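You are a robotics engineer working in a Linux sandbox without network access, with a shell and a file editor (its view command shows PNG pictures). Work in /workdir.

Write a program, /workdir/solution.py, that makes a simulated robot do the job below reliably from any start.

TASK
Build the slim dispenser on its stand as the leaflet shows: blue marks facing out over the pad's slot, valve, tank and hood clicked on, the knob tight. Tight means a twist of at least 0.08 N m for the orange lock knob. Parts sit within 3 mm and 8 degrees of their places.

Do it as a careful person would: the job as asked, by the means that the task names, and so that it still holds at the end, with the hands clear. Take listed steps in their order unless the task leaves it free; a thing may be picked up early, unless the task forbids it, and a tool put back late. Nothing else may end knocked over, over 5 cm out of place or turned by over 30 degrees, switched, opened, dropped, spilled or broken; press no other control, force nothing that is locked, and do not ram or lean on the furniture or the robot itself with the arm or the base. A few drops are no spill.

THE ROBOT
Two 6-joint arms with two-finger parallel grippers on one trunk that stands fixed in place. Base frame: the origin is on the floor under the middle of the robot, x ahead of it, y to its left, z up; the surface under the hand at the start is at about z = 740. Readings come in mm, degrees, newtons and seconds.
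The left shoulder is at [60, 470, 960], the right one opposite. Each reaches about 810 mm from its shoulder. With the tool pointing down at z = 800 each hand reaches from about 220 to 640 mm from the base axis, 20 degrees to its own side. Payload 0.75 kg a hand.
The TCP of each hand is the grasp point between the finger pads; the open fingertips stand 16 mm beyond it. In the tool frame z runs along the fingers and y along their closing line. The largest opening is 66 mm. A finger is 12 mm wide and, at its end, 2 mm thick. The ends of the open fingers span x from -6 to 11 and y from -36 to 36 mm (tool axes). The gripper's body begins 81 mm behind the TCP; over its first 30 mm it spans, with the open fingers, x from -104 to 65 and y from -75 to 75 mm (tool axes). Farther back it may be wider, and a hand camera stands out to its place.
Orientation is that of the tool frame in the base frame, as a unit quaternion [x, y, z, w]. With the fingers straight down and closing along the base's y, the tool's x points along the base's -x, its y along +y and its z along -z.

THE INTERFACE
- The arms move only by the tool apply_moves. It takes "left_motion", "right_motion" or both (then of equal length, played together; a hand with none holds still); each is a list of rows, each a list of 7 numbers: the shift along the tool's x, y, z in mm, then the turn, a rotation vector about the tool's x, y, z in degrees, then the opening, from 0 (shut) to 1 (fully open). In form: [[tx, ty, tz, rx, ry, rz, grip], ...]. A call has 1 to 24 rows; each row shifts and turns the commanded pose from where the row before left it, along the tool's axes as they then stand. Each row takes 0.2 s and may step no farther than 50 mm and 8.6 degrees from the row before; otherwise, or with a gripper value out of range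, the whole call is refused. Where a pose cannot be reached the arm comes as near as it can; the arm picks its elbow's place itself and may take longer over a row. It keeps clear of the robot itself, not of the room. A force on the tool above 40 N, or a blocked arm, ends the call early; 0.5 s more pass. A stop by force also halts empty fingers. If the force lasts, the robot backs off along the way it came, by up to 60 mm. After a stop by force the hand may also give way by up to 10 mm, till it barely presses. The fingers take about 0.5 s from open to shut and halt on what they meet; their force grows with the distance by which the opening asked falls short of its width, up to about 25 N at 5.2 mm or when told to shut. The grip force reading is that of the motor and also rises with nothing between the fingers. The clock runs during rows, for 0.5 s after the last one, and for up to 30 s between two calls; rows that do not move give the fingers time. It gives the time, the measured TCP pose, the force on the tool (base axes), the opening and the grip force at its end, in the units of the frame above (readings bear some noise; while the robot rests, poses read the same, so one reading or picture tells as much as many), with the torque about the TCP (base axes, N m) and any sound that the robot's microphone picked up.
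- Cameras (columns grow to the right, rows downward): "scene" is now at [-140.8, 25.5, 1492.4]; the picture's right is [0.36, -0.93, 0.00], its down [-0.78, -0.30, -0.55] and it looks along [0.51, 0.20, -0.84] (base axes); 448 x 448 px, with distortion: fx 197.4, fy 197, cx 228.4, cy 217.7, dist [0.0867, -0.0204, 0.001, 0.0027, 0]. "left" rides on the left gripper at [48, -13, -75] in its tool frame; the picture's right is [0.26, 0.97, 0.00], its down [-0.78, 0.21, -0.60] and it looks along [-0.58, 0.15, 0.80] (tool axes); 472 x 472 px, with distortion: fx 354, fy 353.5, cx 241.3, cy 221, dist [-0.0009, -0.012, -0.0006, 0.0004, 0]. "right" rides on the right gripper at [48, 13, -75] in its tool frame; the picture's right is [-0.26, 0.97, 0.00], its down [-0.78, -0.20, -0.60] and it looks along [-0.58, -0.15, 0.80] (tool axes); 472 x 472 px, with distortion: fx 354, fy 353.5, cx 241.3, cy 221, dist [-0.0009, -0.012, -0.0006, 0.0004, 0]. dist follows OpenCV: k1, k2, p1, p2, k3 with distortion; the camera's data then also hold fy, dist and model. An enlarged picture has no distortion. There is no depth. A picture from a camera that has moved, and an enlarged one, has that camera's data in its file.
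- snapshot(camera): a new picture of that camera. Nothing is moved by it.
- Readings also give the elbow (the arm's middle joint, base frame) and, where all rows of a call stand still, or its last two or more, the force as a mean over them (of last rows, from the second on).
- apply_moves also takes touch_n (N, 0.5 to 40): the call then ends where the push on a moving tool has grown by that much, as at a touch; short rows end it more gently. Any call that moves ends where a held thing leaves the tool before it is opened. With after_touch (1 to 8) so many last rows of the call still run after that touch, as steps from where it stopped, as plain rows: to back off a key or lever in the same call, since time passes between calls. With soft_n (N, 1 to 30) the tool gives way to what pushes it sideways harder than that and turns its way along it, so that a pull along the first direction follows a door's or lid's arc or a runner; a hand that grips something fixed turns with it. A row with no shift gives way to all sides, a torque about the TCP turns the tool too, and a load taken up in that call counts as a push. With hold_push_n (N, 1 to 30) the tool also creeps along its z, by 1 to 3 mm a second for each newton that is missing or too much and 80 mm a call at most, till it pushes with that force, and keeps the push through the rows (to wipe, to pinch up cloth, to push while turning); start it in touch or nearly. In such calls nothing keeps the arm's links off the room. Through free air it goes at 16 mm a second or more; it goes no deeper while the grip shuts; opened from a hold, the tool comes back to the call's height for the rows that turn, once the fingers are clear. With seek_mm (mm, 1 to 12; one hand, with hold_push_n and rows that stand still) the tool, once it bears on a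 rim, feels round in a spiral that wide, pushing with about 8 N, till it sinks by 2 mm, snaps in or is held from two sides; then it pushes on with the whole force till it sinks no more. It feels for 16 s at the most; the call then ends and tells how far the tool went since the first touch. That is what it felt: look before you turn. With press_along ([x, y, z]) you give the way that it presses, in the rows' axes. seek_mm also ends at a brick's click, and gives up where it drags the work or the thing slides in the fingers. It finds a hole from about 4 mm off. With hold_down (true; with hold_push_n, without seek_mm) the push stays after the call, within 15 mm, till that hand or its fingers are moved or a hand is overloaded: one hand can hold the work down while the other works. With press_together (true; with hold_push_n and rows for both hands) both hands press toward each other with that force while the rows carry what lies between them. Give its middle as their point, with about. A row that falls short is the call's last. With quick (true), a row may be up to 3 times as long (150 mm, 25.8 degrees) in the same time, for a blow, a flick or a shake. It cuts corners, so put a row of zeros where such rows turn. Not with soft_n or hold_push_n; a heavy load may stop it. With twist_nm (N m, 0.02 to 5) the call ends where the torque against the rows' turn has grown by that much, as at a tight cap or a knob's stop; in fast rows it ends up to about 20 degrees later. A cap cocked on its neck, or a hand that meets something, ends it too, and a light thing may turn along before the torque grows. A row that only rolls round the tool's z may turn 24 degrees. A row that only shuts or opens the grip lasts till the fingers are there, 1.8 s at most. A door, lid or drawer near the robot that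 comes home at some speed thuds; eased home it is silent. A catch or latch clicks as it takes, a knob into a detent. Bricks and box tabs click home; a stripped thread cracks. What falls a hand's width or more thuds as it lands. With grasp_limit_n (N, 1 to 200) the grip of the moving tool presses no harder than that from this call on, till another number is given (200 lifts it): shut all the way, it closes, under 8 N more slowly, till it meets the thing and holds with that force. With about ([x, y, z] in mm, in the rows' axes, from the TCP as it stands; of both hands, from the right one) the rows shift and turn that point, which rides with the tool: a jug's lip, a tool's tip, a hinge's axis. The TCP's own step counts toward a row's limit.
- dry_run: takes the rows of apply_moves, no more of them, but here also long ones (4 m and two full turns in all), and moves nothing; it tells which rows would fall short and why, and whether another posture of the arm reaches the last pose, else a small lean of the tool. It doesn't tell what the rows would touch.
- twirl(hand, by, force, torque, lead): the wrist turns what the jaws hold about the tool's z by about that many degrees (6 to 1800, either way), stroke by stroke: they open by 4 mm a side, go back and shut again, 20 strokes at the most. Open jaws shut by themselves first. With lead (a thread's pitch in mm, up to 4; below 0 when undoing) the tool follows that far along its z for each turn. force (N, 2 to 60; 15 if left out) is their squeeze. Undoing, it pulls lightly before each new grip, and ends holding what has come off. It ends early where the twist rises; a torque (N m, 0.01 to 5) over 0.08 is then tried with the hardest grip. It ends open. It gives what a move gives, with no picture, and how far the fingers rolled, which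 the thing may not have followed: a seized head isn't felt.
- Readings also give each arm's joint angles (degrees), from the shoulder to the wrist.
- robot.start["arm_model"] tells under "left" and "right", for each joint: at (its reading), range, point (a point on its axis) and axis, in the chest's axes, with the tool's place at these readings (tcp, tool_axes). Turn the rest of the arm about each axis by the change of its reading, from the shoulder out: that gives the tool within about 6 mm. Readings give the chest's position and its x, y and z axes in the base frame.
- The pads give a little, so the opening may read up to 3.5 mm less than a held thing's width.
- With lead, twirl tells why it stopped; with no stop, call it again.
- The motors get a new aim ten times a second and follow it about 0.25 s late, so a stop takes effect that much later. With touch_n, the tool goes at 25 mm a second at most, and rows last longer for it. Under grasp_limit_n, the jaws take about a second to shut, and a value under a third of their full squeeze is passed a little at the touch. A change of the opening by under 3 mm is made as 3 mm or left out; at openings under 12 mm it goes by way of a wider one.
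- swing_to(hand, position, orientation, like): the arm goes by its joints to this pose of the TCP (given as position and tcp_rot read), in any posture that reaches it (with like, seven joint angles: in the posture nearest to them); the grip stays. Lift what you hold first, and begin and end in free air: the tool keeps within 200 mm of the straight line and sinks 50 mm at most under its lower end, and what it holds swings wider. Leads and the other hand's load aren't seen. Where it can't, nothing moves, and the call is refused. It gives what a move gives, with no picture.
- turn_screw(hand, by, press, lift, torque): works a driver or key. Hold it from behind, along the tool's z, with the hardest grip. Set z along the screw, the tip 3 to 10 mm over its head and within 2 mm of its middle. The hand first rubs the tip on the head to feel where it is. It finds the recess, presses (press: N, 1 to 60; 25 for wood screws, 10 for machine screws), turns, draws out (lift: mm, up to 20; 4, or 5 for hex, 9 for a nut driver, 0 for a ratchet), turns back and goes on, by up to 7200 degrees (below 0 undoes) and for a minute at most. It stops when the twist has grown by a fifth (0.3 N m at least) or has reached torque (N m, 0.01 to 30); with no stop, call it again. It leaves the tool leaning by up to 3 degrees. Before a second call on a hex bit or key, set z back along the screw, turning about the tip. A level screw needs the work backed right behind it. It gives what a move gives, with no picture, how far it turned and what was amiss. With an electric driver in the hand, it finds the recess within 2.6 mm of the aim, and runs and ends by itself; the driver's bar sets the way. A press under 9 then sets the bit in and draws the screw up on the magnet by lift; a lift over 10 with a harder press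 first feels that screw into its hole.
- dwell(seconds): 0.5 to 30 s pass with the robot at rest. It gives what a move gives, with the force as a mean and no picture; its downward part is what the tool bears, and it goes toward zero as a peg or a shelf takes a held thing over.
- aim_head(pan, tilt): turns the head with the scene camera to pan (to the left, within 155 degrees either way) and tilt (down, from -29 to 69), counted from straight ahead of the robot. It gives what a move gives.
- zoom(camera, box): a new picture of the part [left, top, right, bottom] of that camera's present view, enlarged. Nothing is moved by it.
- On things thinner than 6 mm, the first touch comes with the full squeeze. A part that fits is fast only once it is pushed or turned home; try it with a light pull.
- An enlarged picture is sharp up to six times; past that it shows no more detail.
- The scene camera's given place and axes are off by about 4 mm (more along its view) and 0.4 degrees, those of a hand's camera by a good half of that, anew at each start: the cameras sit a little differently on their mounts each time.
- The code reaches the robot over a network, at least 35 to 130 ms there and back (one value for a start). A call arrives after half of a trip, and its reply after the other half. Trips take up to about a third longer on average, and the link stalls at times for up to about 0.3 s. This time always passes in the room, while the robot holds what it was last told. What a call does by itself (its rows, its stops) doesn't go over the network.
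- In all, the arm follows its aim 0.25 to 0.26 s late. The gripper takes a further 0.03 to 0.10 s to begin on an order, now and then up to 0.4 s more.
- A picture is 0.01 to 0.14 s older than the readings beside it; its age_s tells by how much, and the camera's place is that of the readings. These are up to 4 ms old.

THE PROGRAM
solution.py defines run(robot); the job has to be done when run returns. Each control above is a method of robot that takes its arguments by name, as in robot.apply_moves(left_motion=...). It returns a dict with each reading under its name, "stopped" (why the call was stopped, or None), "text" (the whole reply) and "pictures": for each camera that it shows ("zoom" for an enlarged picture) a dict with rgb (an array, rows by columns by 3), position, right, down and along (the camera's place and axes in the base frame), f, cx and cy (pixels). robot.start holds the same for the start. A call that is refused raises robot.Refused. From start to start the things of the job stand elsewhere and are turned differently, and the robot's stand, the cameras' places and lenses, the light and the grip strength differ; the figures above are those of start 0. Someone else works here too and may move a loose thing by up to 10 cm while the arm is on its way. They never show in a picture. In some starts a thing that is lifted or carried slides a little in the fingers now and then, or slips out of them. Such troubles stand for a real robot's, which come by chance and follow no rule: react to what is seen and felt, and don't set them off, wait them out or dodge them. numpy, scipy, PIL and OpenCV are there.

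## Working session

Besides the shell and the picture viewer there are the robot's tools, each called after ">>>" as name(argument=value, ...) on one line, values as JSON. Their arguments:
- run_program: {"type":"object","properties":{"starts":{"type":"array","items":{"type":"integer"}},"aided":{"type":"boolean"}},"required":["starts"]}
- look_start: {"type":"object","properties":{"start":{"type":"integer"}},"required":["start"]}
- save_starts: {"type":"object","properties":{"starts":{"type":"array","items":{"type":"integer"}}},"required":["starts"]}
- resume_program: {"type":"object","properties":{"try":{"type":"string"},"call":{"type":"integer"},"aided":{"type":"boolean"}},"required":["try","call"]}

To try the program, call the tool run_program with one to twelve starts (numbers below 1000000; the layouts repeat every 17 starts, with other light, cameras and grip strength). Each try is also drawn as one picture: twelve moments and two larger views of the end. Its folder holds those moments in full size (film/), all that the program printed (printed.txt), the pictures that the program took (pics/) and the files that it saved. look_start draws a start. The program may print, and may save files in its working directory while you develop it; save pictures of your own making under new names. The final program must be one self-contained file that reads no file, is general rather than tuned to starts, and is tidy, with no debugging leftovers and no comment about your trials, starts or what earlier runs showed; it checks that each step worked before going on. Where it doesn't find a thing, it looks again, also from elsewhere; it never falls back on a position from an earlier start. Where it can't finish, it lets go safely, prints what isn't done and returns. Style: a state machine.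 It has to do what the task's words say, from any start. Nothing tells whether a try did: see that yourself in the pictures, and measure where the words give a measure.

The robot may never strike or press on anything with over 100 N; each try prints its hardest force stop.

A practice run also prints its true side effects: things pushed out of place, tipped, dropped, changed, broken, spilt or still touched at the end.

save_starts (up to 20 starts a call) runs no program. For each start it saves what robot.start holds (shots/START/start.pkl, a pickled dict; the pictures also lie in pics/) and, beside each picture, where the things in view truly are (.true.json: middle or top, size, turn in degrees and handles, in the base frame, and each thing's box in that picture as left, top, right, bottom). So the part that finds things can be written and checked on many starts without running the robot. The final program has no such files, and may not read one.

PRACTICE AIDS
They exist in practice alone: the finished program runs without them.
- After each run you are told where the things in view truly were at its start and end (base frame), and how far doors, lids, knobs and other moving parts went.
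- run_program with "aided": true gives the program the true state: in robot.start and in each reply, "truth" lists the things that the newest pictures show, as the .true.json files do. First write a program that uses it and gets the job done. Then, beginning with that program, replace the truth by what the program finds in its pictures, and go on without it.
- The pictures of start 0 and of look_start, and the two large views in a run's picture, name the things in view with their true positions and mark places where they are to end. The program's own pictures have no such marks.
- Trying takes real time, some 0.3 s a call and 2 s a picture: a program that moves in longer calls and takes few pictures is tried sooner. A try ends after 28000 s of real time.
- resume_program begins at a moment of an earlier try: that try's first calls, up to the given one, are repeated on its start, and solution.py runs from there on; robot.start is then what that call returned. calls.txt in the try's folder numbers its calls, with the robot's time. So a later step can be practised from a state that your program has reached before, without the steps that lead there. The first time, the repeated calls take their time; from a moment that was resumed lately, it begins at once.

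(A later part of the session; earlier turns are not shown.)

```bash
cd /workdir && cat src/g_hand.py src/e_arm.py
```

```text
# --------------------------------------------------------------------------- a hand with its camera

FLEX = spread(1.8, 0.6)                 # what the joints' offsets leave unexplained
BODY_SHAPE = Shape([moved(block(*solid.half[:2], -solid.half[2], solid.half[2], 'dark'), solid.placed) for solid in BODY])
LIMB_SHAPE = Shape([block(35, 35, -20, 325, 'dark')])


def beyond(vector, mm):
    """What is left of a vector past its first so many mm."""
    return vector * max(1 - mm / max(np.linalg.norm(vector), 0.1), 0)


class Hand:
    """One arm in terms of where its tool truly is."""

    def __init__(self, link, belief, side):
        self.link, self.side, self.arm = link, side, Arm(link, side)
        self.chain = self.arm.chain
        self.joints = Joints(belief, self.arm)
        self.tool = Frame(belief, np.eye(4), self.joints, FLEX)
        picture = link.robot.start['pictures'][side]
        self.camera = Frame(belief, inv(self.arm.read) @ camera_of(picture), self.tool, spread(2.4, 0.25))
        self.lens = Lens(link, side, picture, self.camera)
        self.low, self.high = (self.chain.limits + (5, -5)).T
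        self.low[[2, 4]] = 20, 14
        self.held, self.held_width, self.drifted_at = None, 0.0, self.arm.read
        self.landed, self.veer = self.pose, np.zeros(3)
        self.home = self.chain.solve(leaning(self.chain.shoulder + (230, 0, 75), 0, 0))

    @property
    def pose(self):
        return self.tool.pose

    @property
    def q(self):
        return self.arm.q + self.joints.offsets

    @property
    def width(self):
        return round(self.arm.width, 1)

    def posture(self, T):
        """True joint angles for a true pose, or None where the arm cannot take it."""
        q = self.chain.solve(T @ inv(self.tool.local))
        return q if self.allows(q) else None

    def allows(self, q):
        return ((self.low < q - self.joints.offsets) & (q - self.joints.offsets < self.high)).all(-1)

    def elbow(self, T):
        """How far the elbow is bent in a pose; 0 where the arm cannot take it."""
        return 0.0 if self.posture(T) is None else self.posture(T)[2]

    def strain(self, T):
        """How awkward one pose or many are for the arm, from 0 to infinity."""
        q = self.chain.solve(T @ inv(self.tool.local))
        near = np.maximum(self.low + (10, 15, 50, 70, 25, 25) - q, q - self.high + (10, 10, 25, 70, 12, 25))
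        return np.where(self.allows(q), (np.maximum(near / (10, 10, 20, 40, 15, 20), 0) ** 2).sum(-1), np.inf)

    def at(self, q):
        return self.chain.tool(q) @ self.tool.local

    def skeleton(self, q):
        """Shoulder, elbow and wrist."""
        moves = self.chain.links(q)
        return np.array([apply(moves[i], self.chain.points[i]) for i in (1, 2, 4)])

    def spheres(self, q):
        """Centres and radii of balls that enclose the arm and its gripper."""
        shoulder, elbow, wrist = self.skeleton(q)
        gripper = apply(self.at(q), [(0, 40, -100), (0, -40, -100), (-65, 0, -120), (35, 0, -100), (0, 0, -45), (0, 0, -5)])
        centres = np.r_[np.linspace(shoulder, elbow, 6), np.linspace(elbow, wrist, 7)[1:], gripper]
        return centres, np.r_[np.full(12, 45.0), 52, 52, 58, 48, 55, 38]

    def blockers(self, own_view):
        fingers = [(finger_shape(self.width), self.pose)]
        if own_view:
            return fingers
        joints = self.skeleton(self.q)
        limbs = [(LIMB_SHAPE, pose(a, align(UP, b - a))) for a, b in zip(joints, joints[1:])]
        return fingers + [(BODY_SHAPE, self.pose)] + limbs

    def load(self):
        """Points all over the held part, in the tool's frame. One that is not seen where it was may have swung down
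        about the fingertips, as far as to hang from them."""
        if not self.held:
            return np.zeros((0, 3))
        points = apply(self.held.local, self.held.kind.surface)
        if not self.held.misses:
            return points
        lies, down = points.mean(0) - TIP, -self.pose[2, :3]
        swing = wrap(heading(down[[2, 0]]) - heading(lies[[2, 0]]))
        return np.concatenate([(points - TIP) @ turn([0, share * swing, 0]).T + TIP for share in np.linspace(0, 1, 5)])

    def drift(self):
        """Lets go of what was known about the flex, by as much as the arm has moved."""
        mm, degrees = gap(self.drifted_at, self.arm.read)
        if mm + degrees > 0.3:
            kept = np.exp(-(mm / 200 + degrees / 40) ** 2 / 2 - 0.002 - mm / 3000)
            self.tool.fade(kept)
            self.tool.belief.cover[self.tool.slot, self.tool.slot] += (1 - kept ** 2) * FLEX
            self.tool.local, self.drifted_at = blend(np.eye(4), self.tool.local, kept), self.arm.read

    def as_read(self, T):
        q = self.chain.solve(T @ inv(self.tool.local))
        if np.isnan(q).any():
            raise Setback('a pose lies out of reach')
        return q - self.joints.offsets

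    @property
    def empty(self):
        return self.arm.width < 0.8

    @property
    def slipped(self):
        return self.held is not None and (self.empty or self.arm.width < self.held_width - 2.5)

    def checked(self, trouble):
        if self.slipped:
            raise Setback('the %s slipped' % self.held.name)
        if trouble:
            raise Setback('the %s arm was stopped: %s' % (self.side, trouble))

    def follow(self, poses):
        self.checked(self.arm.follow([self.as_read(T) for T in poses]))

    def glide(self, T, mm=12.0):
        """A straight move."""
        self.follow(line(self.pose, T, mm, mm / 3))

    def creep(self, T, point=TIP, mm=4.0):
        """A short move that brings a point of the tool to where the pose has it."""
        self.checked(self.arm.creep(point, -self.miss(T, point), mm))
        self.landed, self.veer = self.pose, np.zeros(3)

    def steer(self, T, point=TIP):
        """Creeps to a pose, or glides where the tool also has to turn."""
        if gap(self.pose, T)[1] > 1.2:
            self.glide(T, 6)
        else:
            self.creep(T, point)

    def descend(self, T, point, rim=0.0):
        """Lets a point of the tool down to where a pose has it, or till it gets no further. The steps are short round
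        the height of the rim; below that the tool is guided, and only large errors to the side are steered against."""
        self.arm.touching, owed, step = True, 0.0, 0.0
        for _ in range(20 + int(self.miss(T, point)[2] / 5)):
            miss = self.miss(T, point)
            if miss[2] < -1.5 or owed > (2 if miss[2] < rim + 1 else step + 1):
                break
            step, aside = np.clip(abs(miss[2] - rim) - 1.5, 1.5, np.clip(miss[2] + 1, 1.5, 5)), miss * (1, 1, 0)
            if miss[2] < rim - 1:
                aside = beyond(aside, 1.3)
            self.creep(pose(-aside - UP * step) @ self.pose, point)
            owed = max(0.8 * owed + step - (miss[2] - self.miss(T, point)[2]) - 0.15 * step, 0)

    def bear(self, forces, enough=lambda: False):
        """Pushes down with one force after the other, as long as the tool stays on what it bears on. Where it strays
        from the place that it crept to, the next push works against that."""
        start = self.pose
        for force in forces:
            astray = beyond(self.miss(self.landed) * (1, 1, 0), 1.5)
            self.veer += astray
            self.checked(self.arm.push(-UP * force, -astray - self.veer))
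            if enough() or gap(start, self.pose)[0] > 9 or np.linalg.norm(self.miss(self.landed)[:2]) > 7:
                break

    def withdraw(self, rise=0.0):
        """Lifts the tool by so many mm and backs it off along its z, as far as the arm can without stretching out."""
        start = raised(self.pose, rise)
        end = next((T for T in (backed(start, mm) for mm in (60, 45, 30, 15)) if self.elbow(T) > np.clip(self.q[2] - 5, 1, 34)), start)
        self.follow([T for T in line(self.pose, start, 5) + line(start, end, 12) if np.isfinite(self.chain.solve(T @ inv(self.tool.local))).all()])
        self.arm.touching = False

    def miss(self, T, point=TIP):
        """From where a pose has a point of the tool to where it is."""
        return apply(self.pose, point) - apply(T, point)

    def twist_about(self, point):
        """The torque on the tool about the upright through a point, in N m."""
        return self.arm.reading('moment')[2] + np.cross(self.pose[:3, 3] - point, self.arm.force)[2] / 1000

    def swing(self, route, check=None):
        """A move through the postures of a route, in short pieces where there is something to check on the way."""
        stops = [self.arm.q] + [q - self.joints.offsets for q in route]
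        postures = [q for a, b in zip(stops, stops[1:]) for q in self.arm.sweep(a, b, 22.0 if self.held else 35.0)]
        while check and len(postures) > 7:
            self.checked(self.arm.follow(postures[:5]))
            postures = postures[5:]
            check()
        self.checked(self.arm.follow(postures))


class Lens:
    """Takes enlarged pictures of given places."""

    def __init__(self, link, name, picture, frame):
        self.link, self.name, self.frame = link, name, frame
        self.f, self.centre, self.size = picture['f'], np.array([picture['cx'], picture['cy']]), len(picture['rgb'])

    def pixels(self, points):
        local = apply(inv(self.frame.pose), points)
        return self.centre + self.f * local[..., :2] / np.maximum(local[..., 2:], 1.0)

    def covers(self, points, share=0.2):
        return (np.abs(self.pixels(points) - self.size / 2) < self.size / 2).all(-1).mean() > share

    def view(self, points=None, margin=0.0):
        """A picture of the points with so many mm round them; of everything where none are given."""
        low, high = np.zeros(2), np.full(2, self.size)
        if points is not None:
            uv = self.pixels(points)
            extra = self.f * margin / np.linalg.norm(points - self.frame.pose[:3, 3], axis=1).min()
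            low, high = np.clip(uv.min(0) - extra, 0, self.size), np.clip(uv.max(0) + extra, 0, self.size)
        half = max((high - low).max(), self.size / 6) / 2
        middle = np.clip((low + high) / 2, half, self.size - half)
        return View(self.link.zoom(self.name, [*(middle - half), *(middle + half)]), self.frame)
# --------------------------------------------------------------------------- moving an arm

STIFFNESS = np.array([1.5, 3.8, 3.2, 0.5, 1.0, 0.3])        # N m per degree
JITTER = np.diag([0.45, 0.45, 0.45, 0.2, 0.2, 0.2]) ** 2    # the error that each move brings anew


class Setback(Exception):
    """A step did not work out; the state machine decides how to go on."""


def nudged(T, twist):
    return pose(T[:3, 3] + twist[:3], turn(twist[3:]) @ T[:3, :3])


def twist_between(A, B):
    return np.r_[B[:3, 3] - A[:3, 3], turn_of(B @ inv(A))]


def line(A, B, mm=35.0, degrees=7.0):
    far, turned = gap(A, B)
    n = int(max(1, np.ceil(far / mm), np.ceil(turned / degrees)))
    return [blend(A, B, (i + 1) / n) for i in range(n)]


class Link:
    """The robot with its newest reading. A catch snaps as it takes and pops as it lets go, which tells how many hold."""

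    def __init__(self, robot):
        self.robot, self.reading, self.catches = robot, robot.start, 0

    def call(self, control, **arguments):
        self.reading = getattr(self.robot, control)(**arguments)
        for row in self.reading['text'].split('\n'):
            if row.startswith('heard'):
                self.catches += row.count('snap') - row.count('pop')
        return self.reading

    def snapshot(self, camera):
        return self.robot.snapshot(camera=camera)['pictures'][camera]

    def zoom(self, camera, box):
        return self.robot.zoom(camera=camera, box=[int(round(v)) for v in box])['pictures']['zoom']


class Arm:
    """Moves one arm in terms of its readings. Each joint trails its aim by a steady sag and by the slack of its
    friction, on the side that it last came from; both are learnt as it goes, while the tool touches nothing."""

    def __init__(self, link, side):
        self.link, self.side = link, side
        self.chain = Chain(link.robot.start['arm_model'][side], chest_of(link.robot.start))
        self.aim, self.solved = self.read, (None, None)
        self.sag, self.scale, self.ways = np.zeros(6), np.ones(6), np.zeros(6)
        self.cover = np.diag(np.r_[np.full(6, 0.4), np.full(6, 0.2)] ** 2)
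        self.grip, self.touching = min(self.width / WIDEST, 1.0), False

    def reading(self, name):
        return np.array(self.link.reading[self.side + '_' + name], float)

    @property
    def read(self):
        return tool_of(self.link.reading, self.side)

    @property
    def width(self):
        return float(self.reading('grip_width'))

    @property
    def force(self):
        return self.reading('wrist_force')

    @property
    def q(self):
        if self.solved[0] is not self.link.reading:
            q = self.chain.solve(self.read)
            self.solved = self.link.reading, self.reading('joint angles')[TURNING] if np.isnan(q).any() else q
        return self.solved[1]

    def friction(self, q):
        """Degrees by which each moving joint usually trails its aim; the shoulder's share grows with its load."""
        wrist = apply(self.chain.tool(q), self.chain.wrist) - self.chain.shoulder
        return np.array([0.26, 0.1 + 0.0015 * np.hypot(wrist[0], wrist[1]), 0.42, 0.15, 0.1, 0.15])

    def lead(self, q, ways):
        return self.sag + self.scale * self.friction(q) * ways

    def aim_for(self, q, lead):
        return nudged(self.chain.tool(q), self.chain.jacobian(q) @ lead)

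    def learn(self, moved):
        J = self.chain.jacobian(self.q)
        slopes = np.c_[J, J * self.friction(self.q) * self.ways]
        self.cover += np.diag(np.r_[np.full(6, min(0.035 + 0.012 * moved, 0.4)), np.full(6, 0.01)] ** 2)
        gain = self.cover @ slopes.T @ np.linalg.inv(slopes @ self.cover @ slopes.T + JITTER)
        step = gain @ (twist_between(self.read, self.aim) - J @ self.lead(self.q, self.ways))
        self.sag, self.scale = self.sag + step[:6], np.clip(self.scale + step[6:], 0.5, 1.8)
        self.cover -= gain @ slopes @ self.cover

    def send(self, aims, **options):
        """Plays the poses as rows. Returns why the robot ended early, or None."""
        poses = []
        for T in aims:
            poses += line(poses[-1] if poses else self.aim, T, 49.0, 8.5)
        for first in range(0, len(poses), 24):
            rows = []
            for T in poses[first:first + 24]:
                step = inv(self.aim) @ T
                rows.append([*map(float, step[:3, 3]), *map(float, turn_of(step)), float(self.grip)])
                self.aim = T
            reply = self.link.call('apply_moves', **{self.side + '_motion': rows}, **options)
            trouble = reply['stopped'] or next((l for l in reply['text'].split('\n') if 'out of reach' in l), None)
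            if trouble:
                self.aim, self.sag, self.ways = self.read, np.zeros(6), np.zeros(6)
                self.cover[:6, :6] += np.eye(6) * 0.5 ** 2
                return trouble
        return None

    def follow(self, postures, **options):
        """Takes the joints through the postures."""
        start = last = self.q
        aims = []
        for q in postures:
            self.ways = np.where(np.abs(q - last) > 0.005, np.sign(q - last), self.ways)
            aims.append(self.aim_for(q, self.lead(q, self.ways)))
            last = q
        trouble = self.send(aims, **options)
        if not trouble and not self.touching:
            self.learn(np.abs(self.q - start)[:3].sum() + 0.2 * np.abs(self.q - start)[3:].sum())
        return trouble

    def creep(self, point, step, mm):
        """Moves a point of the tool by a small step. The aim is only shifted, as that is far more exact than turning
        it; the shift is the one that works out best once each joint has taken up its slack."""
        J, band = self.chain.jacobian(self.q), self.scale * self.friction(self.q)
        effect = (lever(self.read[:3, :3] @ point) @ J)[:3] * np.array([[1], [1], [0.4]])
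        doubt = (0.12 * band) ** 2 * (effect ** 2).sum(0)
        grid = np.array(list(product(np.linspace(-1, 1, 13), repeat=3)))
        best = step
        for reach in (24, 8, 2.5, 0.8, 0.2):
            shifts = best + reach * grid
            taut = self.ways + shifts @ np.linalg.inv(J)[:, :3].T / band
            ways = np.clip(taut, -1, 1)
            miss = ((taut - ways) * band) @ effect.T - step * (1, 1, 0.4)
            chosen = np.argmin((miss ** 2).sum(1) + (ways - self.ways) ** 2 @ doubt + 1e-3 * (shifts ** 2).sum(1))
            best = shifts[chosen]
        self.ways = ways[chosen]
        rows = int(np.linalg.norm(step) / mm) + 1
        return self.send([pose(best * (i + 1) / rows) @ self.aim for i in range(rows)])

    def push(self, force, shifted, rows=4):
        """Builds up a force (N, base frame) so far from where the tool is, by giving each joint the deflection that it takes."""
        torque = np.degrees(self.chain.jacobian(self.q)[:3].T @ force) / 1000
        self.ways, self.touching = np.clip(torque / (0.3 * STIFFNESS * self.friction(self.q)), -1, 1), True
        aim = pose(shifted) @ self.aim_for(self.q, self.lead(self.q, self.ways) + torque / STIFFNESS)
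        return self.send([blend(self.aim, aim, (i + 1) / rows) for i in range(rows)])

    def sweep(self, q_from, q_to, mm=35.0):
        """Postures along the straight way in joint space, a row apart."""
        probe = [self.chain.tool(q_from + s * (q_to - q_from)) for s in np.linspace(0, 1, 9)]
        steps = np.array([gap(a, b) for a, b in zip(probe, probe[1:])]).max(0) * 8
        n = int(max(1, np.ceil(steps[0] / mm), np.ceil(steps[1] / 7.0)))
        return list(np.linspace(q_from, q_to, n + 1)[1:])

    def set_opening(self, mm, **options):
        self.grip = float(np.clip(mm / WIDEST, 0, 1))
        return self.send([self.aim], **options)
```

```bash
cd /workdir && cat t80.py t81.py rp.py hook.py mk.sh; cat src/f_belief.py
```

```text
exec(open('rp.py').read())
b=ck('082_start145',340); M={}; R=Replay(b,'082_start145')
for side,c in (('left',341),('right',342)): M[side]=inv(tool_of(b.link.reading,side))@camera_of(pic('082_start145',R.n[c]))
b=ck('082_start145',320); R=Replay(b,'073_start145'); os.makedirs('/tmp/v',exist_ok=True); os.chdir('/tmp/v'); os.system('rm -f /tmp/v/*')
w=b.world; b.hand=h=w.hands[1]; b.part=p=w.things['strainer']; b.move=None
def look(c,width):
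    R.place(c,'right',M['right']); b.link.reading['right_grip_width']=width; R.feed(c,c); return w.look(h.lens,[p],p.corners)
p.loosen(lying_cover(2,2),p.middle)
for c in (356,358,360,362): look(c,58.6)
R.place(366,'right',M['right']); b.link.reading['right_grip_width']=39.5; b.link.reading['left_grip_width']=66; h.drift(); h.held,h.held_width=p,39.5; p.hang_on(h.tool)
L0=p.local
def watch(*cs):
    log('--',cs); R.place(cs[0],'right',M['right']); R.place(cs[1],'left',M['left']); R.feed(*cs,cs[-1],cs[-1]); r=b.watch(); log('=>',r,np.array(b.offset()),change(p.shape,L0,p.local))
def insp(c):
    log('--',c); R.place(c,'right',M['right']); R.feed(c,c); b.inspect()
insp(366); insp(368); insp(370)
for cs in ((374,375),(377,378),(380,381),(383,384)): watch(*cs)
b.support().loosen(spread(0.3, 0.1), b.support().middle); insp(396)
for cs in ((397,398),(401,402),(404,405),(407,408)): watch(*cs)
b.support().loosen(spread(0.3, 0.1), b.support().middle); insp(427)
for cs in ((428,429,430),(433,434,435),(437,438,439),(441,442,443),(446,447,448)): watch(*cs)
_flush()
exec(open('rp.py').read())
b=ck('082_start145',340); M={}; R=Replay(b,'082_start145')
for side,c in (('left',341),('right',342)): M[side]=inv(tool_of(b.link.reading,side))@camera_of(pic('082_start145',R.n[c]))
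b=ck('082_start145',320); R=Replay(b,'073_start145'); os.makedirs('/tmp/v',exist_ok=True); os.chdir('/tmp/v'); os.system('rm -f /tmp/v/*')
w=b.world; b.hand=h=w.hands[1]; b.part=p=w.things['strainer']; b.move=None
def look(c,width):
    R.place(c,'right',M['right']); b.link.reading['right_grip_width']=width; R.feed(c,c); return w.look(h.lens,[p],p.corners)

R.place(746,'right',M['right']); b.link.reading['right_grip_width']=58.6; R.feed(746); v=h.lens.view(); c=v.at_height(np.array(v.size)/2.,757.); fs=[Fit(v,p.shape,shift(c[0],c[1],740)@spin(z=a)@p.kind.rests[1],lying_cover(10.,15.),reaches=(30,20,12,8,6,4,2,2)) for a in range(0,360,15)]
f=max(fs,key=lambda f:f.likeness); print(f.likeness,f.pose); p.put(f.pose,lying_cover(3.,3.))
for c in (746,748,750,752): look(c,58.6)
R.place(757,'right',M['right']); b.link.reading['right_grip_width']=39.5; b.link.reading['left_grip_width']=66; h.drift(); h.held,h.held_width=p,39.5; p.hang_on(h.tool)
L0=p.local; log('tool',h.pose[:3,2],'grip',inv(L0)[:3,3],inv(L0)[:3,2])
def watch(*cs):
    log('--',cs); R.place(cs[0],'right',M['right']); R.place(cs[1],'left',M['left']); R.feed(*cs,cs[-1],cs[-1]); r=b.watch(); log('=>',r,np.array(b.offset()),change(p.shape,L0,p.local))
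def insp(c):
    log('--',c); R.place(c,'right',M['right']); R.feed(c,c); b.inspect()

insp(757); insp(761); insp(764)
for cs in ((768,769),(771,772),(774,775),(777,778)): watch(*cs)
for c,cs in ((792,(793,794)),(801,(802,803)),(811,(812,813)),(820,(821,822,823))):
    b.support().loosen(spread(0.3, 0.1), b.support().middle); insp(c); watch(*cs); log('tool',h.pose[:3,3],h.pose[:3,2]*100)
_flush()
"""replay of a plain run's pictures on a checkpoint of a logged run of the same start"""
exec(open('off.py').read())
class Replay:
    def __init__(self, b, run):
        self.b=b; d=glob.glob(f'/workdir/runs/{run}*')[0]
        calls=[int(c[0]) for c in map(str.split,open(d+'/calls.txt')) if len(c)>3 and c[3] in('zoom','snapshot')]
        ps=sorted(int(p.split('/')[-1].split('_')[0]) for p in glob.glob(d+'/pics/*.png') if not p.split('/')[-1].startswith('000'))
        self.n=dict(zip(calls,ps)); self.run=run; b.now=''; b.link.reading=dict(b.link.reading)
        self.mount={}
        for h in b.world.hands:
            s=1 if h.side=='right' else -1
            j=json.load(open(f'{d}/pics/000_{h.side}.json')); self.mount[h.side]=None
        Link.zoom=lambda link,camera,box: self.queue.pop(0)
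    def who(self,p):
        c=np.array(p['position'])
        return None if c[2]>1400 else min(self.b.world.hands,key=lambda h: np.linalg.norm(h.camera.pose[:3,3]-c) if self.side is None else h.side!=self.side)
    def place(self,call,side,mount):
        p=pic(self.run,self.n[call]); T=camera_of(p)@inv(mount)
        r=dict(self.b.link.reading); r[side+'_position']=T[:3,3].tolist(); r[side+'_tcp_rot']=Rotation.from_matrix(T[:3,:3]).as_quat().tolist(); self.b.link.reading=r
    def feed(self,*calls): self.queue=[pic(self.run,self.n[c]) for c in calls]
def mounts(run):
    d=glob.glob(f'/workdir/runs/{run}*')[0]; f=sorted(glob.glob(d+'/ck/r*'))[0]
    out={}
    for side,s in (('left',-1),('right',1)):
        out[side]=None
    return out


# ---- development hook
import time as _time, os as _os, traceback as _tb
from PIL import Image as _Image
np.set_printoptions(suppress=True, precision=1, linewidth=200)
_LOG = open('log.txt', 'w'); _N = [0]; _B = [None]; _SH = []; _SB = []
def log(*a):
    print(*a, file=_LOG, flush=True)
def _rel(th):
    w = _B[0].world
    if th.name not in PARTS or not w.stand.found: return ''
    E = inv(w.stand.pose @ th.kind.seat) @ th.pose
    s = f' seat{E[:3,3]} {turn_of(E)}' if np.linalg.norm(E[:3, 3]) < 100 else f' at{th.middle}'
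    if isinstance(th.parent, Frame) and any(th.parent is h.tool for h in w.hands) and _B[0].move:
        G = th.local @ _B[0].move.grip.pose
        s += f' inhand{apply(G, TIP) - TIP} {turn_of(G)}'
    return s
_match = World.match
def _m(self, view, frame, shape, blockers, *doubt):
    T0 = frame.pose; fit = _match(self, view, frame, shape, blockers, *doubt)
    view.items = getattr(view, 'items', []) + [(shape, fit.pose, blockers, fit.likeness)]
    view.note = f'{getattr(frame, "name", "fingers")} s={fit.likeness:.2f} p={fit.paint:.2f} v={fit.share_seen:.2f} d={change(shape, T0, fit.pose)}'
    if not hasattr(frame, 'name'): log('     ', view.note)
    return fit
World.match = _m
_obs = World.observe
def _o(self, view, th):
    view.note = th.name; r = _obs(self, view, th); log('     ', getattr(view, 'n', ''), r, view.note, _rel(th)); return r
World.observe = _o
def _flush():
    while _SH:
        view = _SH.pop(0); sc = 1.0 if view.size[0] < 600 else 0.7
        im = cv2.resize(np.clip(255 * (view.rgb / 255.) ** 0.75, 0, 255).astype(np.uint8), None, fx=sc, fy=sc)
        for uv, score in getattr(view, 'dots', []):
            for u, v in (uv + .5) * sc - .5: cv2.circle(im, (int(u * 16), int(v * 16)), 9, (0, 255, 0) if score > SEEN else (255, 0, 255), -1, cv2.LINE_AA, 4)
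        if view.who != 'scene': im = np.ascontiguousarray(im[::-1, ::-1])
        cv2.putText(im, f'{view.n} {view.who[0]} {view.state}', (4, 16), 0, .55, (255, 255, 0), 1, cv2.LINE_AA)
        _Image.fromarray(im).save(f'v{view.n:03d}.jpg', quality=88)
_m2 = World.match
def _m3(self, view, frame, shape, blockers, *doubt):
    fit = _m2(self, view, frame, shape, blockers, *doubt)
    view.dots = getattr(view, 'dots', []) + [(Trace(view, shape, fit.pose, blockers, 5.0).uv, fit.likeness)]
    return fit
World.match = _m3
_adopt = World.adopt
def _ad(self, view, thing, fit, *a):
    if fit: view.dots = getattr(view, 'dots', []) + [(Trace(view, thing.shape, fit.pose, (), 5.0).uv, merit(fit) - FOUND + SEEN)]
    r = _adopt(self, view, thing, fit, *a); log('      seek', thing.name, r, fit and (round(merit(fit), 2), apply(fit.pose, thing.shape.middle), fit.pose[:3, 2])); return r
World.adopt = _ad
def _tag(view, who):
    _flush(); _N[0] += 1; view.n, view.who, view.state = _N[0], who, _B[0].now; _SH.append(view); return view
_view = Lens.view
Lens.view = lambda self, *a, **k: _tag(_view(self, *a, **k), self.name)
_pano = World.panorama
World.panorama = lambda self, *a, **k: _tag(_pano(self, *a, **k), 'scene')
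def _hoodrel():
    b = _B[0]
    if b.now not in ('align', 'insert') or b.part.name != 'hood': return ''
    E = inv(b.seat()) @ b.part.pose
    return f'HOOD {E[0,3]:.2f} {E[1,3]:.2f} {E[2,3]:.2f} {wrap(heading(E[:3,0]), 180):.2f}'
_call = Link.call; _C = [0]
def _c(self, control, **k):
    r = _call(self, control, **k); _C[0] += 1
    side = 'left' if 'left_motion' in k else 'right' if 'right_motion' in k else None
    if side:
        arm = next(h.arm for h in _B[0].world.hands if h.side == side)
        snd = [l for l in r['text'].split('\n') if l.startswith(('sound', 'heard')) or 'click' in l or 'thud' in l or 'crack' in l]
        log(f"  t{r['t']:.0f} {side[0]}{len(k[side + '_motion'])} at{arm.read[:3,3]} lag{twist_between(arm.read, arm.aim)} F{arm.force} w{arm.width}", f'M{arm.reading("moment")[2]:.2f}' if _B[0].now in ('run_down', 'tighten') else '', {a: b for a, b in k.items() if 'motion' not in a} or '', r['stopped'] or '', *snd, _hoodrel())
    return r
Link.call = _c
def _wrap(name):
    f = getattr(Builder, name)
    def g(self):
        self.now = name; m = self.move; self.__dict__.pop('wake', None)
        if name not in ('wake', 'grasp', 'lift', 'click', 'release') and not (name == 'run_down' and len(self.heights) % 4): _save(self, name)
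        log(name.upper(), *((m.part.name, m.hand.side, m.grip.width, round(angle((m.start @ m.grip.pose)[:3,2], -UP)), round(m.cost, 1), 'seat' if m.seats else 'shove' if len(m.path) else f'aside{m.goal[:3,3]}') if m and name in ('approach', 'align', 'set_down') else (self.part.name, np.array(self.offset()), self.link.catches) if name in ('run_down', 'press', 'verify', 'release', 'insert', 'click') else (np.array(self.offset()), self.drag, np.round(self.twists[-1:], 2).tolist()) if name == 'tighten' else ()), f'cpu{_time.process_time():.0f} #{_CALLS[0]}')
        try: return f(self)
        except (Setback, self.refusal) as e: log('SETBACK', e); _SB.append(f'{name}:{str(e)[:60]}'); raise
    g.__name__ = name
    setattr(Builder, name, g)
for _n in [n for n in 'wake survey scout plan approach shove grasp lift carry align insert click wind run_down tighten set_down release verify press recover let_go'.split() if hasattr(Builder, n)]: _wrap(_n)
import pickle as _pk
_REC = []; _Z = [0]
_zoom = Link.zoom
_TR = {}
def _truth(r):
    for l in r['text'].split('\n'):
        if l.startswith('heard'): log('   ZOOM', l)
    t = r.get('truth') or []
    t = t.get('things', []) if isinstance(t, dict) else t
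    out = ''
    for th in t:
        for key in ('body', 'hood', 'knob', 'valve'):
            if key in th['name'] and 'centre' in th:
                v = (*map(int, th['centre']), th.get('tilt'), *([int(th['yaw'])] if key != 'valve' else []))
                if _TR.get(key) != v: _TR[key] = v; out += f' {key}{v}'
    if out: log('   TRUE', out)
def _z(self, camera, box):
    _Z[0] += 1; r = self.robot.zoom(camera=camera, box=[int(round(v)) for v in box]); _truth(r); return r['pictures']['zoom']
Link.zoom = _z
_m4 = World.match
def _m5(self, view, frame, shape, blockers, *doubt):
    fit = _m4(self, view, frame, shape, blockers, *doubt)
    if getattr(view, 'who', 'scene') != 'scene' and hasattr(frame, 'name'):
        names = {id(t.shape): n for n, t in self.things.items()}; names[id(BODY_SHAPE)] = 'BODY'; names[id(LIMB_SHAPE)] = 'LIMB'
        names.update({id(finger_shape(h.width)): h.width for h in self.hands})
        _REC.append(dict(z=_Z[0] - 1, n=view.n, name=frame.name, camera=view.camera, T=fit.pose, like=fit.likeness, seen=fit.share_seen, state=view.state, blockers=[(names[id(s)], T) for s, T in blockers]))
    return fit
World.match = _m5
def main(b): b.run()

class _Stop(BaseException): pass
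def until(b, name, part):
    f = getattr(Builder, name)
    def g(self):
        if self.todo[0] == part and (name != 'release' or self.move.seats): raise _Stop
        return f(self)
    setattr(Builder, name, g)
    try: b.run()
    except _Stop: pass
    setattr(Builder, name, f)
_cm = World.check_way
def _cm2(self, view, th, bl, fit):
    T = th.pose; _cm(self, view, th, bl, fit)
    if gap(T, th.pose)[1] > 90: log('      FLIPPED', th.name)
World.check_way = _cm2

_rm = World.rematch
def _rm2(self, view, th, bl, fit):
    note, dots = view.note, list(view.dots); r = _rm(self, view, th, bl, fit)
    if r is fit: view.note, view.dots = note + ' (rematched)', dots
    else: log('      SLID', th.name, round(fit.likeness, 2), round(r.likeness, 2), change(th.shape, fit.pose, r.pose)); _SB.append(f'slid {th.name} {fit.likeness:.2f}>{r.likeness:.2f} {np.linalg.norm(change(th.shape, fit.pose, r.pose)[:3]):.0f}mm')
    return r
World.rematch = _rm2

# ---- checkpoints for resume_program
_CALLS = [0]
class _Counting:
    def __init__(self, robot): self._r = robot
    def __getattr__(self, n):
        v = getattr(self._r, n)
        if n in ('start', 'Refused') or not callable(v): return v
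        def f(*a, **k):
            _CALLS[0] += 1; return v(*a, **k)
        return f
def _shared():
    d = {'K' + n: k for n, k in dict(FIXTURES, **PARTS, neighbour=NEIGHBOUR).items()}
    d.update({'S' + n[1:]: k.shape for n, k in list(d.items())})
    d.update({'C' + n: c for n, c in globals().items() if isinstance(c, type)})
    return d
def _save(b, state):
    ids = {id(v): k for k, v in _shared().items()}
    ids[id(b.world.link.robot)] = 'robot'; ids[id(b.refusal)] = 'refusal'; ids[id(b.link.reading)] = 'reading'
    class P(_pk.Pickler):
        def persistent_id(self, o): return ids.get(id(o))
        def reducer_override(self, o):
            if 'C' + type(o).__name__ in ids.values() and not isinstance(o, (type, BaseException)):
                return object.__new__, (type(o),), {k: v for k, v in o.__dict__.items() if k not in ('solved', 'trouble', 'view')}
            return NotImplemented
    _os.makedirs('ck', exist_ok=True)
    with open(f'ck/{_CALLS[0]:04d}_{state}_{b.todo[0] if b.todo else ""}.pkl', 'wb') as f: P(f).dump(b)
    _pk.dump({k: v for k, v in b.link.reading.items() if k != 'pictures'}, open(f.name.replace('ck/', 'ck/r'), 'wb'))
def load(robot, run, call):
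    import glob
    name = sorted(glob.glob(f'/workdir/runs/{run}*/ck/{call:04d}_*'), key=_os.path.getmtime)[-1]
    d = dict(_shared(), robot=robot, refusal=robot.Refused, reading=None)
    class U(_pk.Unpickler):
        def persistent_load(self, k): return d[k]
    b = U(open(name, 'rb')).load(); b.trouble = None; 'snaps' in b.link.__dict__ and b.link.__dict__.setdefault('catches', b.link.snaps - b.link.pops + b.unheard); b.__dict__.setdefault('unseen', 0); b.__dict__.setdefault('vain', 0); b.__dict__.setdefault('detours', 0); b.__dict__.setdefault('wound', 0.0); b.__dict__.setdefault('rechecks', 0); b.__dict__.setdefault('showings', {}); [h.__dict__.setdefault('landed', np.eye(4)) for h in b.world.hands]; b.move and b.move.__dict__.setdefault('path', ()); [t.__dict__.setdefault(k, 0) for t in b.world.things.values() for k in ('misses',)]; [t.__dict__.setdefault('sure', float(getattr(t, 'marked', 0))) for t in b.world.things.values()]; [t.__dict__.setdefault('scores', {}) for t in b.world.things.values()]; _CALLS[0] = call
    b.link.reading = robot.start if 'left_position' in robot.start else robot.dwell(seconds=0.5)
    for h in b.world.hands: h.arm.solved = (None, None)
    return b, name.split('/')[-1][5:].rsplit('_', 1)[0]
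RESUME = None
def run(robot):
    robot = _Counting(robot)
    if RESUME:
        b, state = load(robot, *RESUME); _B[0] = b; log('RESUMED', state)
        b.wake = getattr(b, state)
    else:
        b = _B[0] = Builder(robot)
    b.now = ''
    try: main(b)
    except Exception as e: log(_tb.format_exc()); print('EXC', repr(e)[:200])
    print('catches', b.link.catches, 'twists', np.round(b.twists, 2).tolist()[-6:], 'strokes', len(b.heights), len(b.twists))
    if _SB: print('SETBACKS', *_SB, sep=' | ')
    _flush(); _pk.dump(_REC, open('fits.pkl', 'wb'))
def tru(b, keys=('body','hood','knob')):
    t = b.link.reading.get('truth') or []
    t = t.get('things', []) if isinstance(t, dict) else t
    return ' '.join(f"{k}:{th['centre'][0]:.0f},{th['centre'][1]:.0f},{th['centre'][2]:.0f}/{th['yaw']:.0f}/{th['tilt']}" for k in keys for th in t if k in th['name'])
#!/bin/bash
# mk.sh [extra files]: builds solution.py with the development hook
cat src/*.py hook.py "$@" > solution.py && python -m py_compile solution.py


# --------------------------------------------------------------------------- what is known, and how well

def lever(arm):
    """Carries a shift and turn over to a point that lies `arm` away."""
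    M = np.eye(6)
    M[:3, 3:] = np.radians(np.cross(arm, np.eye(3)))
    return M


def spread(mm, degrees):
    return np.diag(np.r_[np.ones(3) * mm, np.ones(3) * degrees] ** 2)


class Belief:
    """One Kalman filter over the errors of all frames: cameras, joints, tools and things."""

    def __init__(self):
        self.frames, self.cover = [], np.zeros((0, 0))

    def enrol(self, frame, cover):
        self.frames.append(frame)
        self.cover = np.pad(self.cover, (0, 6))
        self.cover[-6:, -6:] = cover
        return slice(len(self.cover) - 6, len(self.cover))

    def slopes(self, frame, pivot):
        """How a frame shifts and turns at the pivot with each of the errors."""
        J = np.zeros((6, len(self.cover)))
        while isinstance(frame, Frame):
            J[:, frame.slot] = frame.slopes(pivot)
            frame = frame.parent
        return J

    def between(self, frame, other, pivot):
        J = self.slopes(frame, pivot) - self.slopes(other, pivot)
        return J, J @ self.cover @ J.T

    def absorb(self, frame, view, shape, fit):
        """Takes in a fit of the shape that belongs to the frame."""
        middle = apply(fit.pose, shape.middle)
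        ray, depth = unit(middle - view.eye), np.linalg.norm(middle - view.eye)
        floor = spread(0.15, np.degrees(0.15 / shape.radius))
        floor[:3, :3] += np.outer(ray, ray) * (0.12 * depth / shape.radius) ** 2
        damping = np.linalg.inv(np.eye(6) + fit.weight @ floor)
        weight, pull = damping @ fit.weight, damping @ fit.pull
        J, cover = self.between(frame, view.frame, middle)
        gain = self.cover @ J.T @ np.linalg.inv(np.eye(6) + weight @ cover)
        seen, done = inv(view.camera) @ fit.pose, np.zeros(len(self.cover))
        for _ in range(3):
            step = gain @ (weight @ (change(shape, frame.pose, view.camera @ seen) + J @ done) + pull) - done
            for each in self.frames:
                each.correct(step[each.slot])
            done += step
        self.cover -= gain @ weight @ J @ self.cover
        self.cover = (self.cover + self.cover.T) / 2


class Frame:
    """A pose relative to a parent (None: the base frame) whose error the belief tracks, in its own axes."""

    def __init__(self, belief, local, parent, cover):
        self.belief, self.local, self.parent = belief, local, parent
        self.slot = belief.enrol(self, cover)

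    @property
    def pose(self):
        return self.local if self.parent is None else self.parent.pose @ self.local

    def slopes(self, pivot):
        T = self.pose
        return lever(pivot - T[:3, 3]) @ np.kron(np.eye(2), T[:3, :3])

    def correct(self, step):
        self.local = self.local @ pose(step[:3], turn(step[3:]))

    def loosen(self, cover, pivot):
        """Adds doubt, given in the base frame's axes about the pivot."""
        own = np.linalg.inv(self.slopes(pivot))
        self.belief.cover[self.slot, self.slot] += own @ cover @ own.T

    def fade(self, share):
        self.belief.cover[self.slot] *= share
        self.belief.cover[:, self.slot] *= share

    def hang_on(self, parent):
        """Makes the frame go along with another parent from now on."""
        T, belief = self.pose, self.belief
        rows = np.linalg.solve(self.slopes(T[:3, 3]), belief.between(self, parent, T[:3, 3])[0])
        belief.cover[self.slot] = rows @ belief.cover
        belief.cover[:, self.slot] = belief.cover @ rows.T
        self.parent, self.local = parent, T if parent is None else inv(parent.pose) @ T


class Joints(Frame):
    """The tool as the joint readings place it, once each joint's own offset is added. The fingertips are off by only
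    some mm, so the offsets of shoulder and elbow are small, and that of the waist tends to make up for the forearm's."""

    DOUBT = np.diag([1.0, 0.45, 0.55, 0.0, 1.8, 3.2]) ** 2 + np.outer(*[[-1.0, 0, 0, 3.3, 0, 0]] * 2)

    def __init__(self, belief, arm):
        super().__init__(belief, None, None, self.DOUBT)
        self.arm, self.offsets, self.known = arm, np.zeros(6), (None, None)

    @property
    def pose(self):
        q = self.arm.q + self.offsets
        if not np.array_equal(q, self.known[0]):
            self.known = q, self.arm.chain.tool(q)
        return self.known[1]

    def slopes(self, pivot):
        return lever(pivot - self.pose[:3, 3]) @ self.arm.chain.jacobian(self.arm.q + self.offsets)

    def correct(self, step):
        self.offsets = self.offsets + step

    def distrust(self):
        """Forgets how well the offsets were known."""
        self.fade(0.0)
        self.belief.cover[self.slot, self.slot] = 0.6 * self.DOUBT


class Thing(Frame):
    def __init__(self, belief, name, kind):
        super().__init__(belief, np.eye(4), None, np.zeros((6, 6)))
        self.name, self.kind, self.shape, self.found = name, kind, kind.shape, False
        self.misses = 0                 # the number of views in a row that should have shown it and did not
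        self.scores = {}                # how well it last fitted in each camera
        self.sure = 0.0                 # how clearly it has been seen which way round it lies; 1 settles that

    @property
    def middle(self):
        return apply(self.pose, self.shape.middle)

    @property
    def corners(self):
        low, high = self.shape.low, self.shape.high
        return apply(self.pose, [(x, y, z) for x in (low[0], high[0]) for y in (low[1], high[1]) for z in (low[2], high[2])])

    def put(self, T, cover, parent=None):
        """Forgets what was known and starts anew from this pose."""
        self.parent, self.local, self.found = parent, T if parent is None else inv(parent.pose) @ T, True
        self.misses = 0
        self.fade(0.0)
        self.loosen(cover, self.middle)

    def lose(self, T):
        """Gives the thing up for lost, with the pose that it last had."""
        self.put(T, spread(0, 0))
        self.found = False
```

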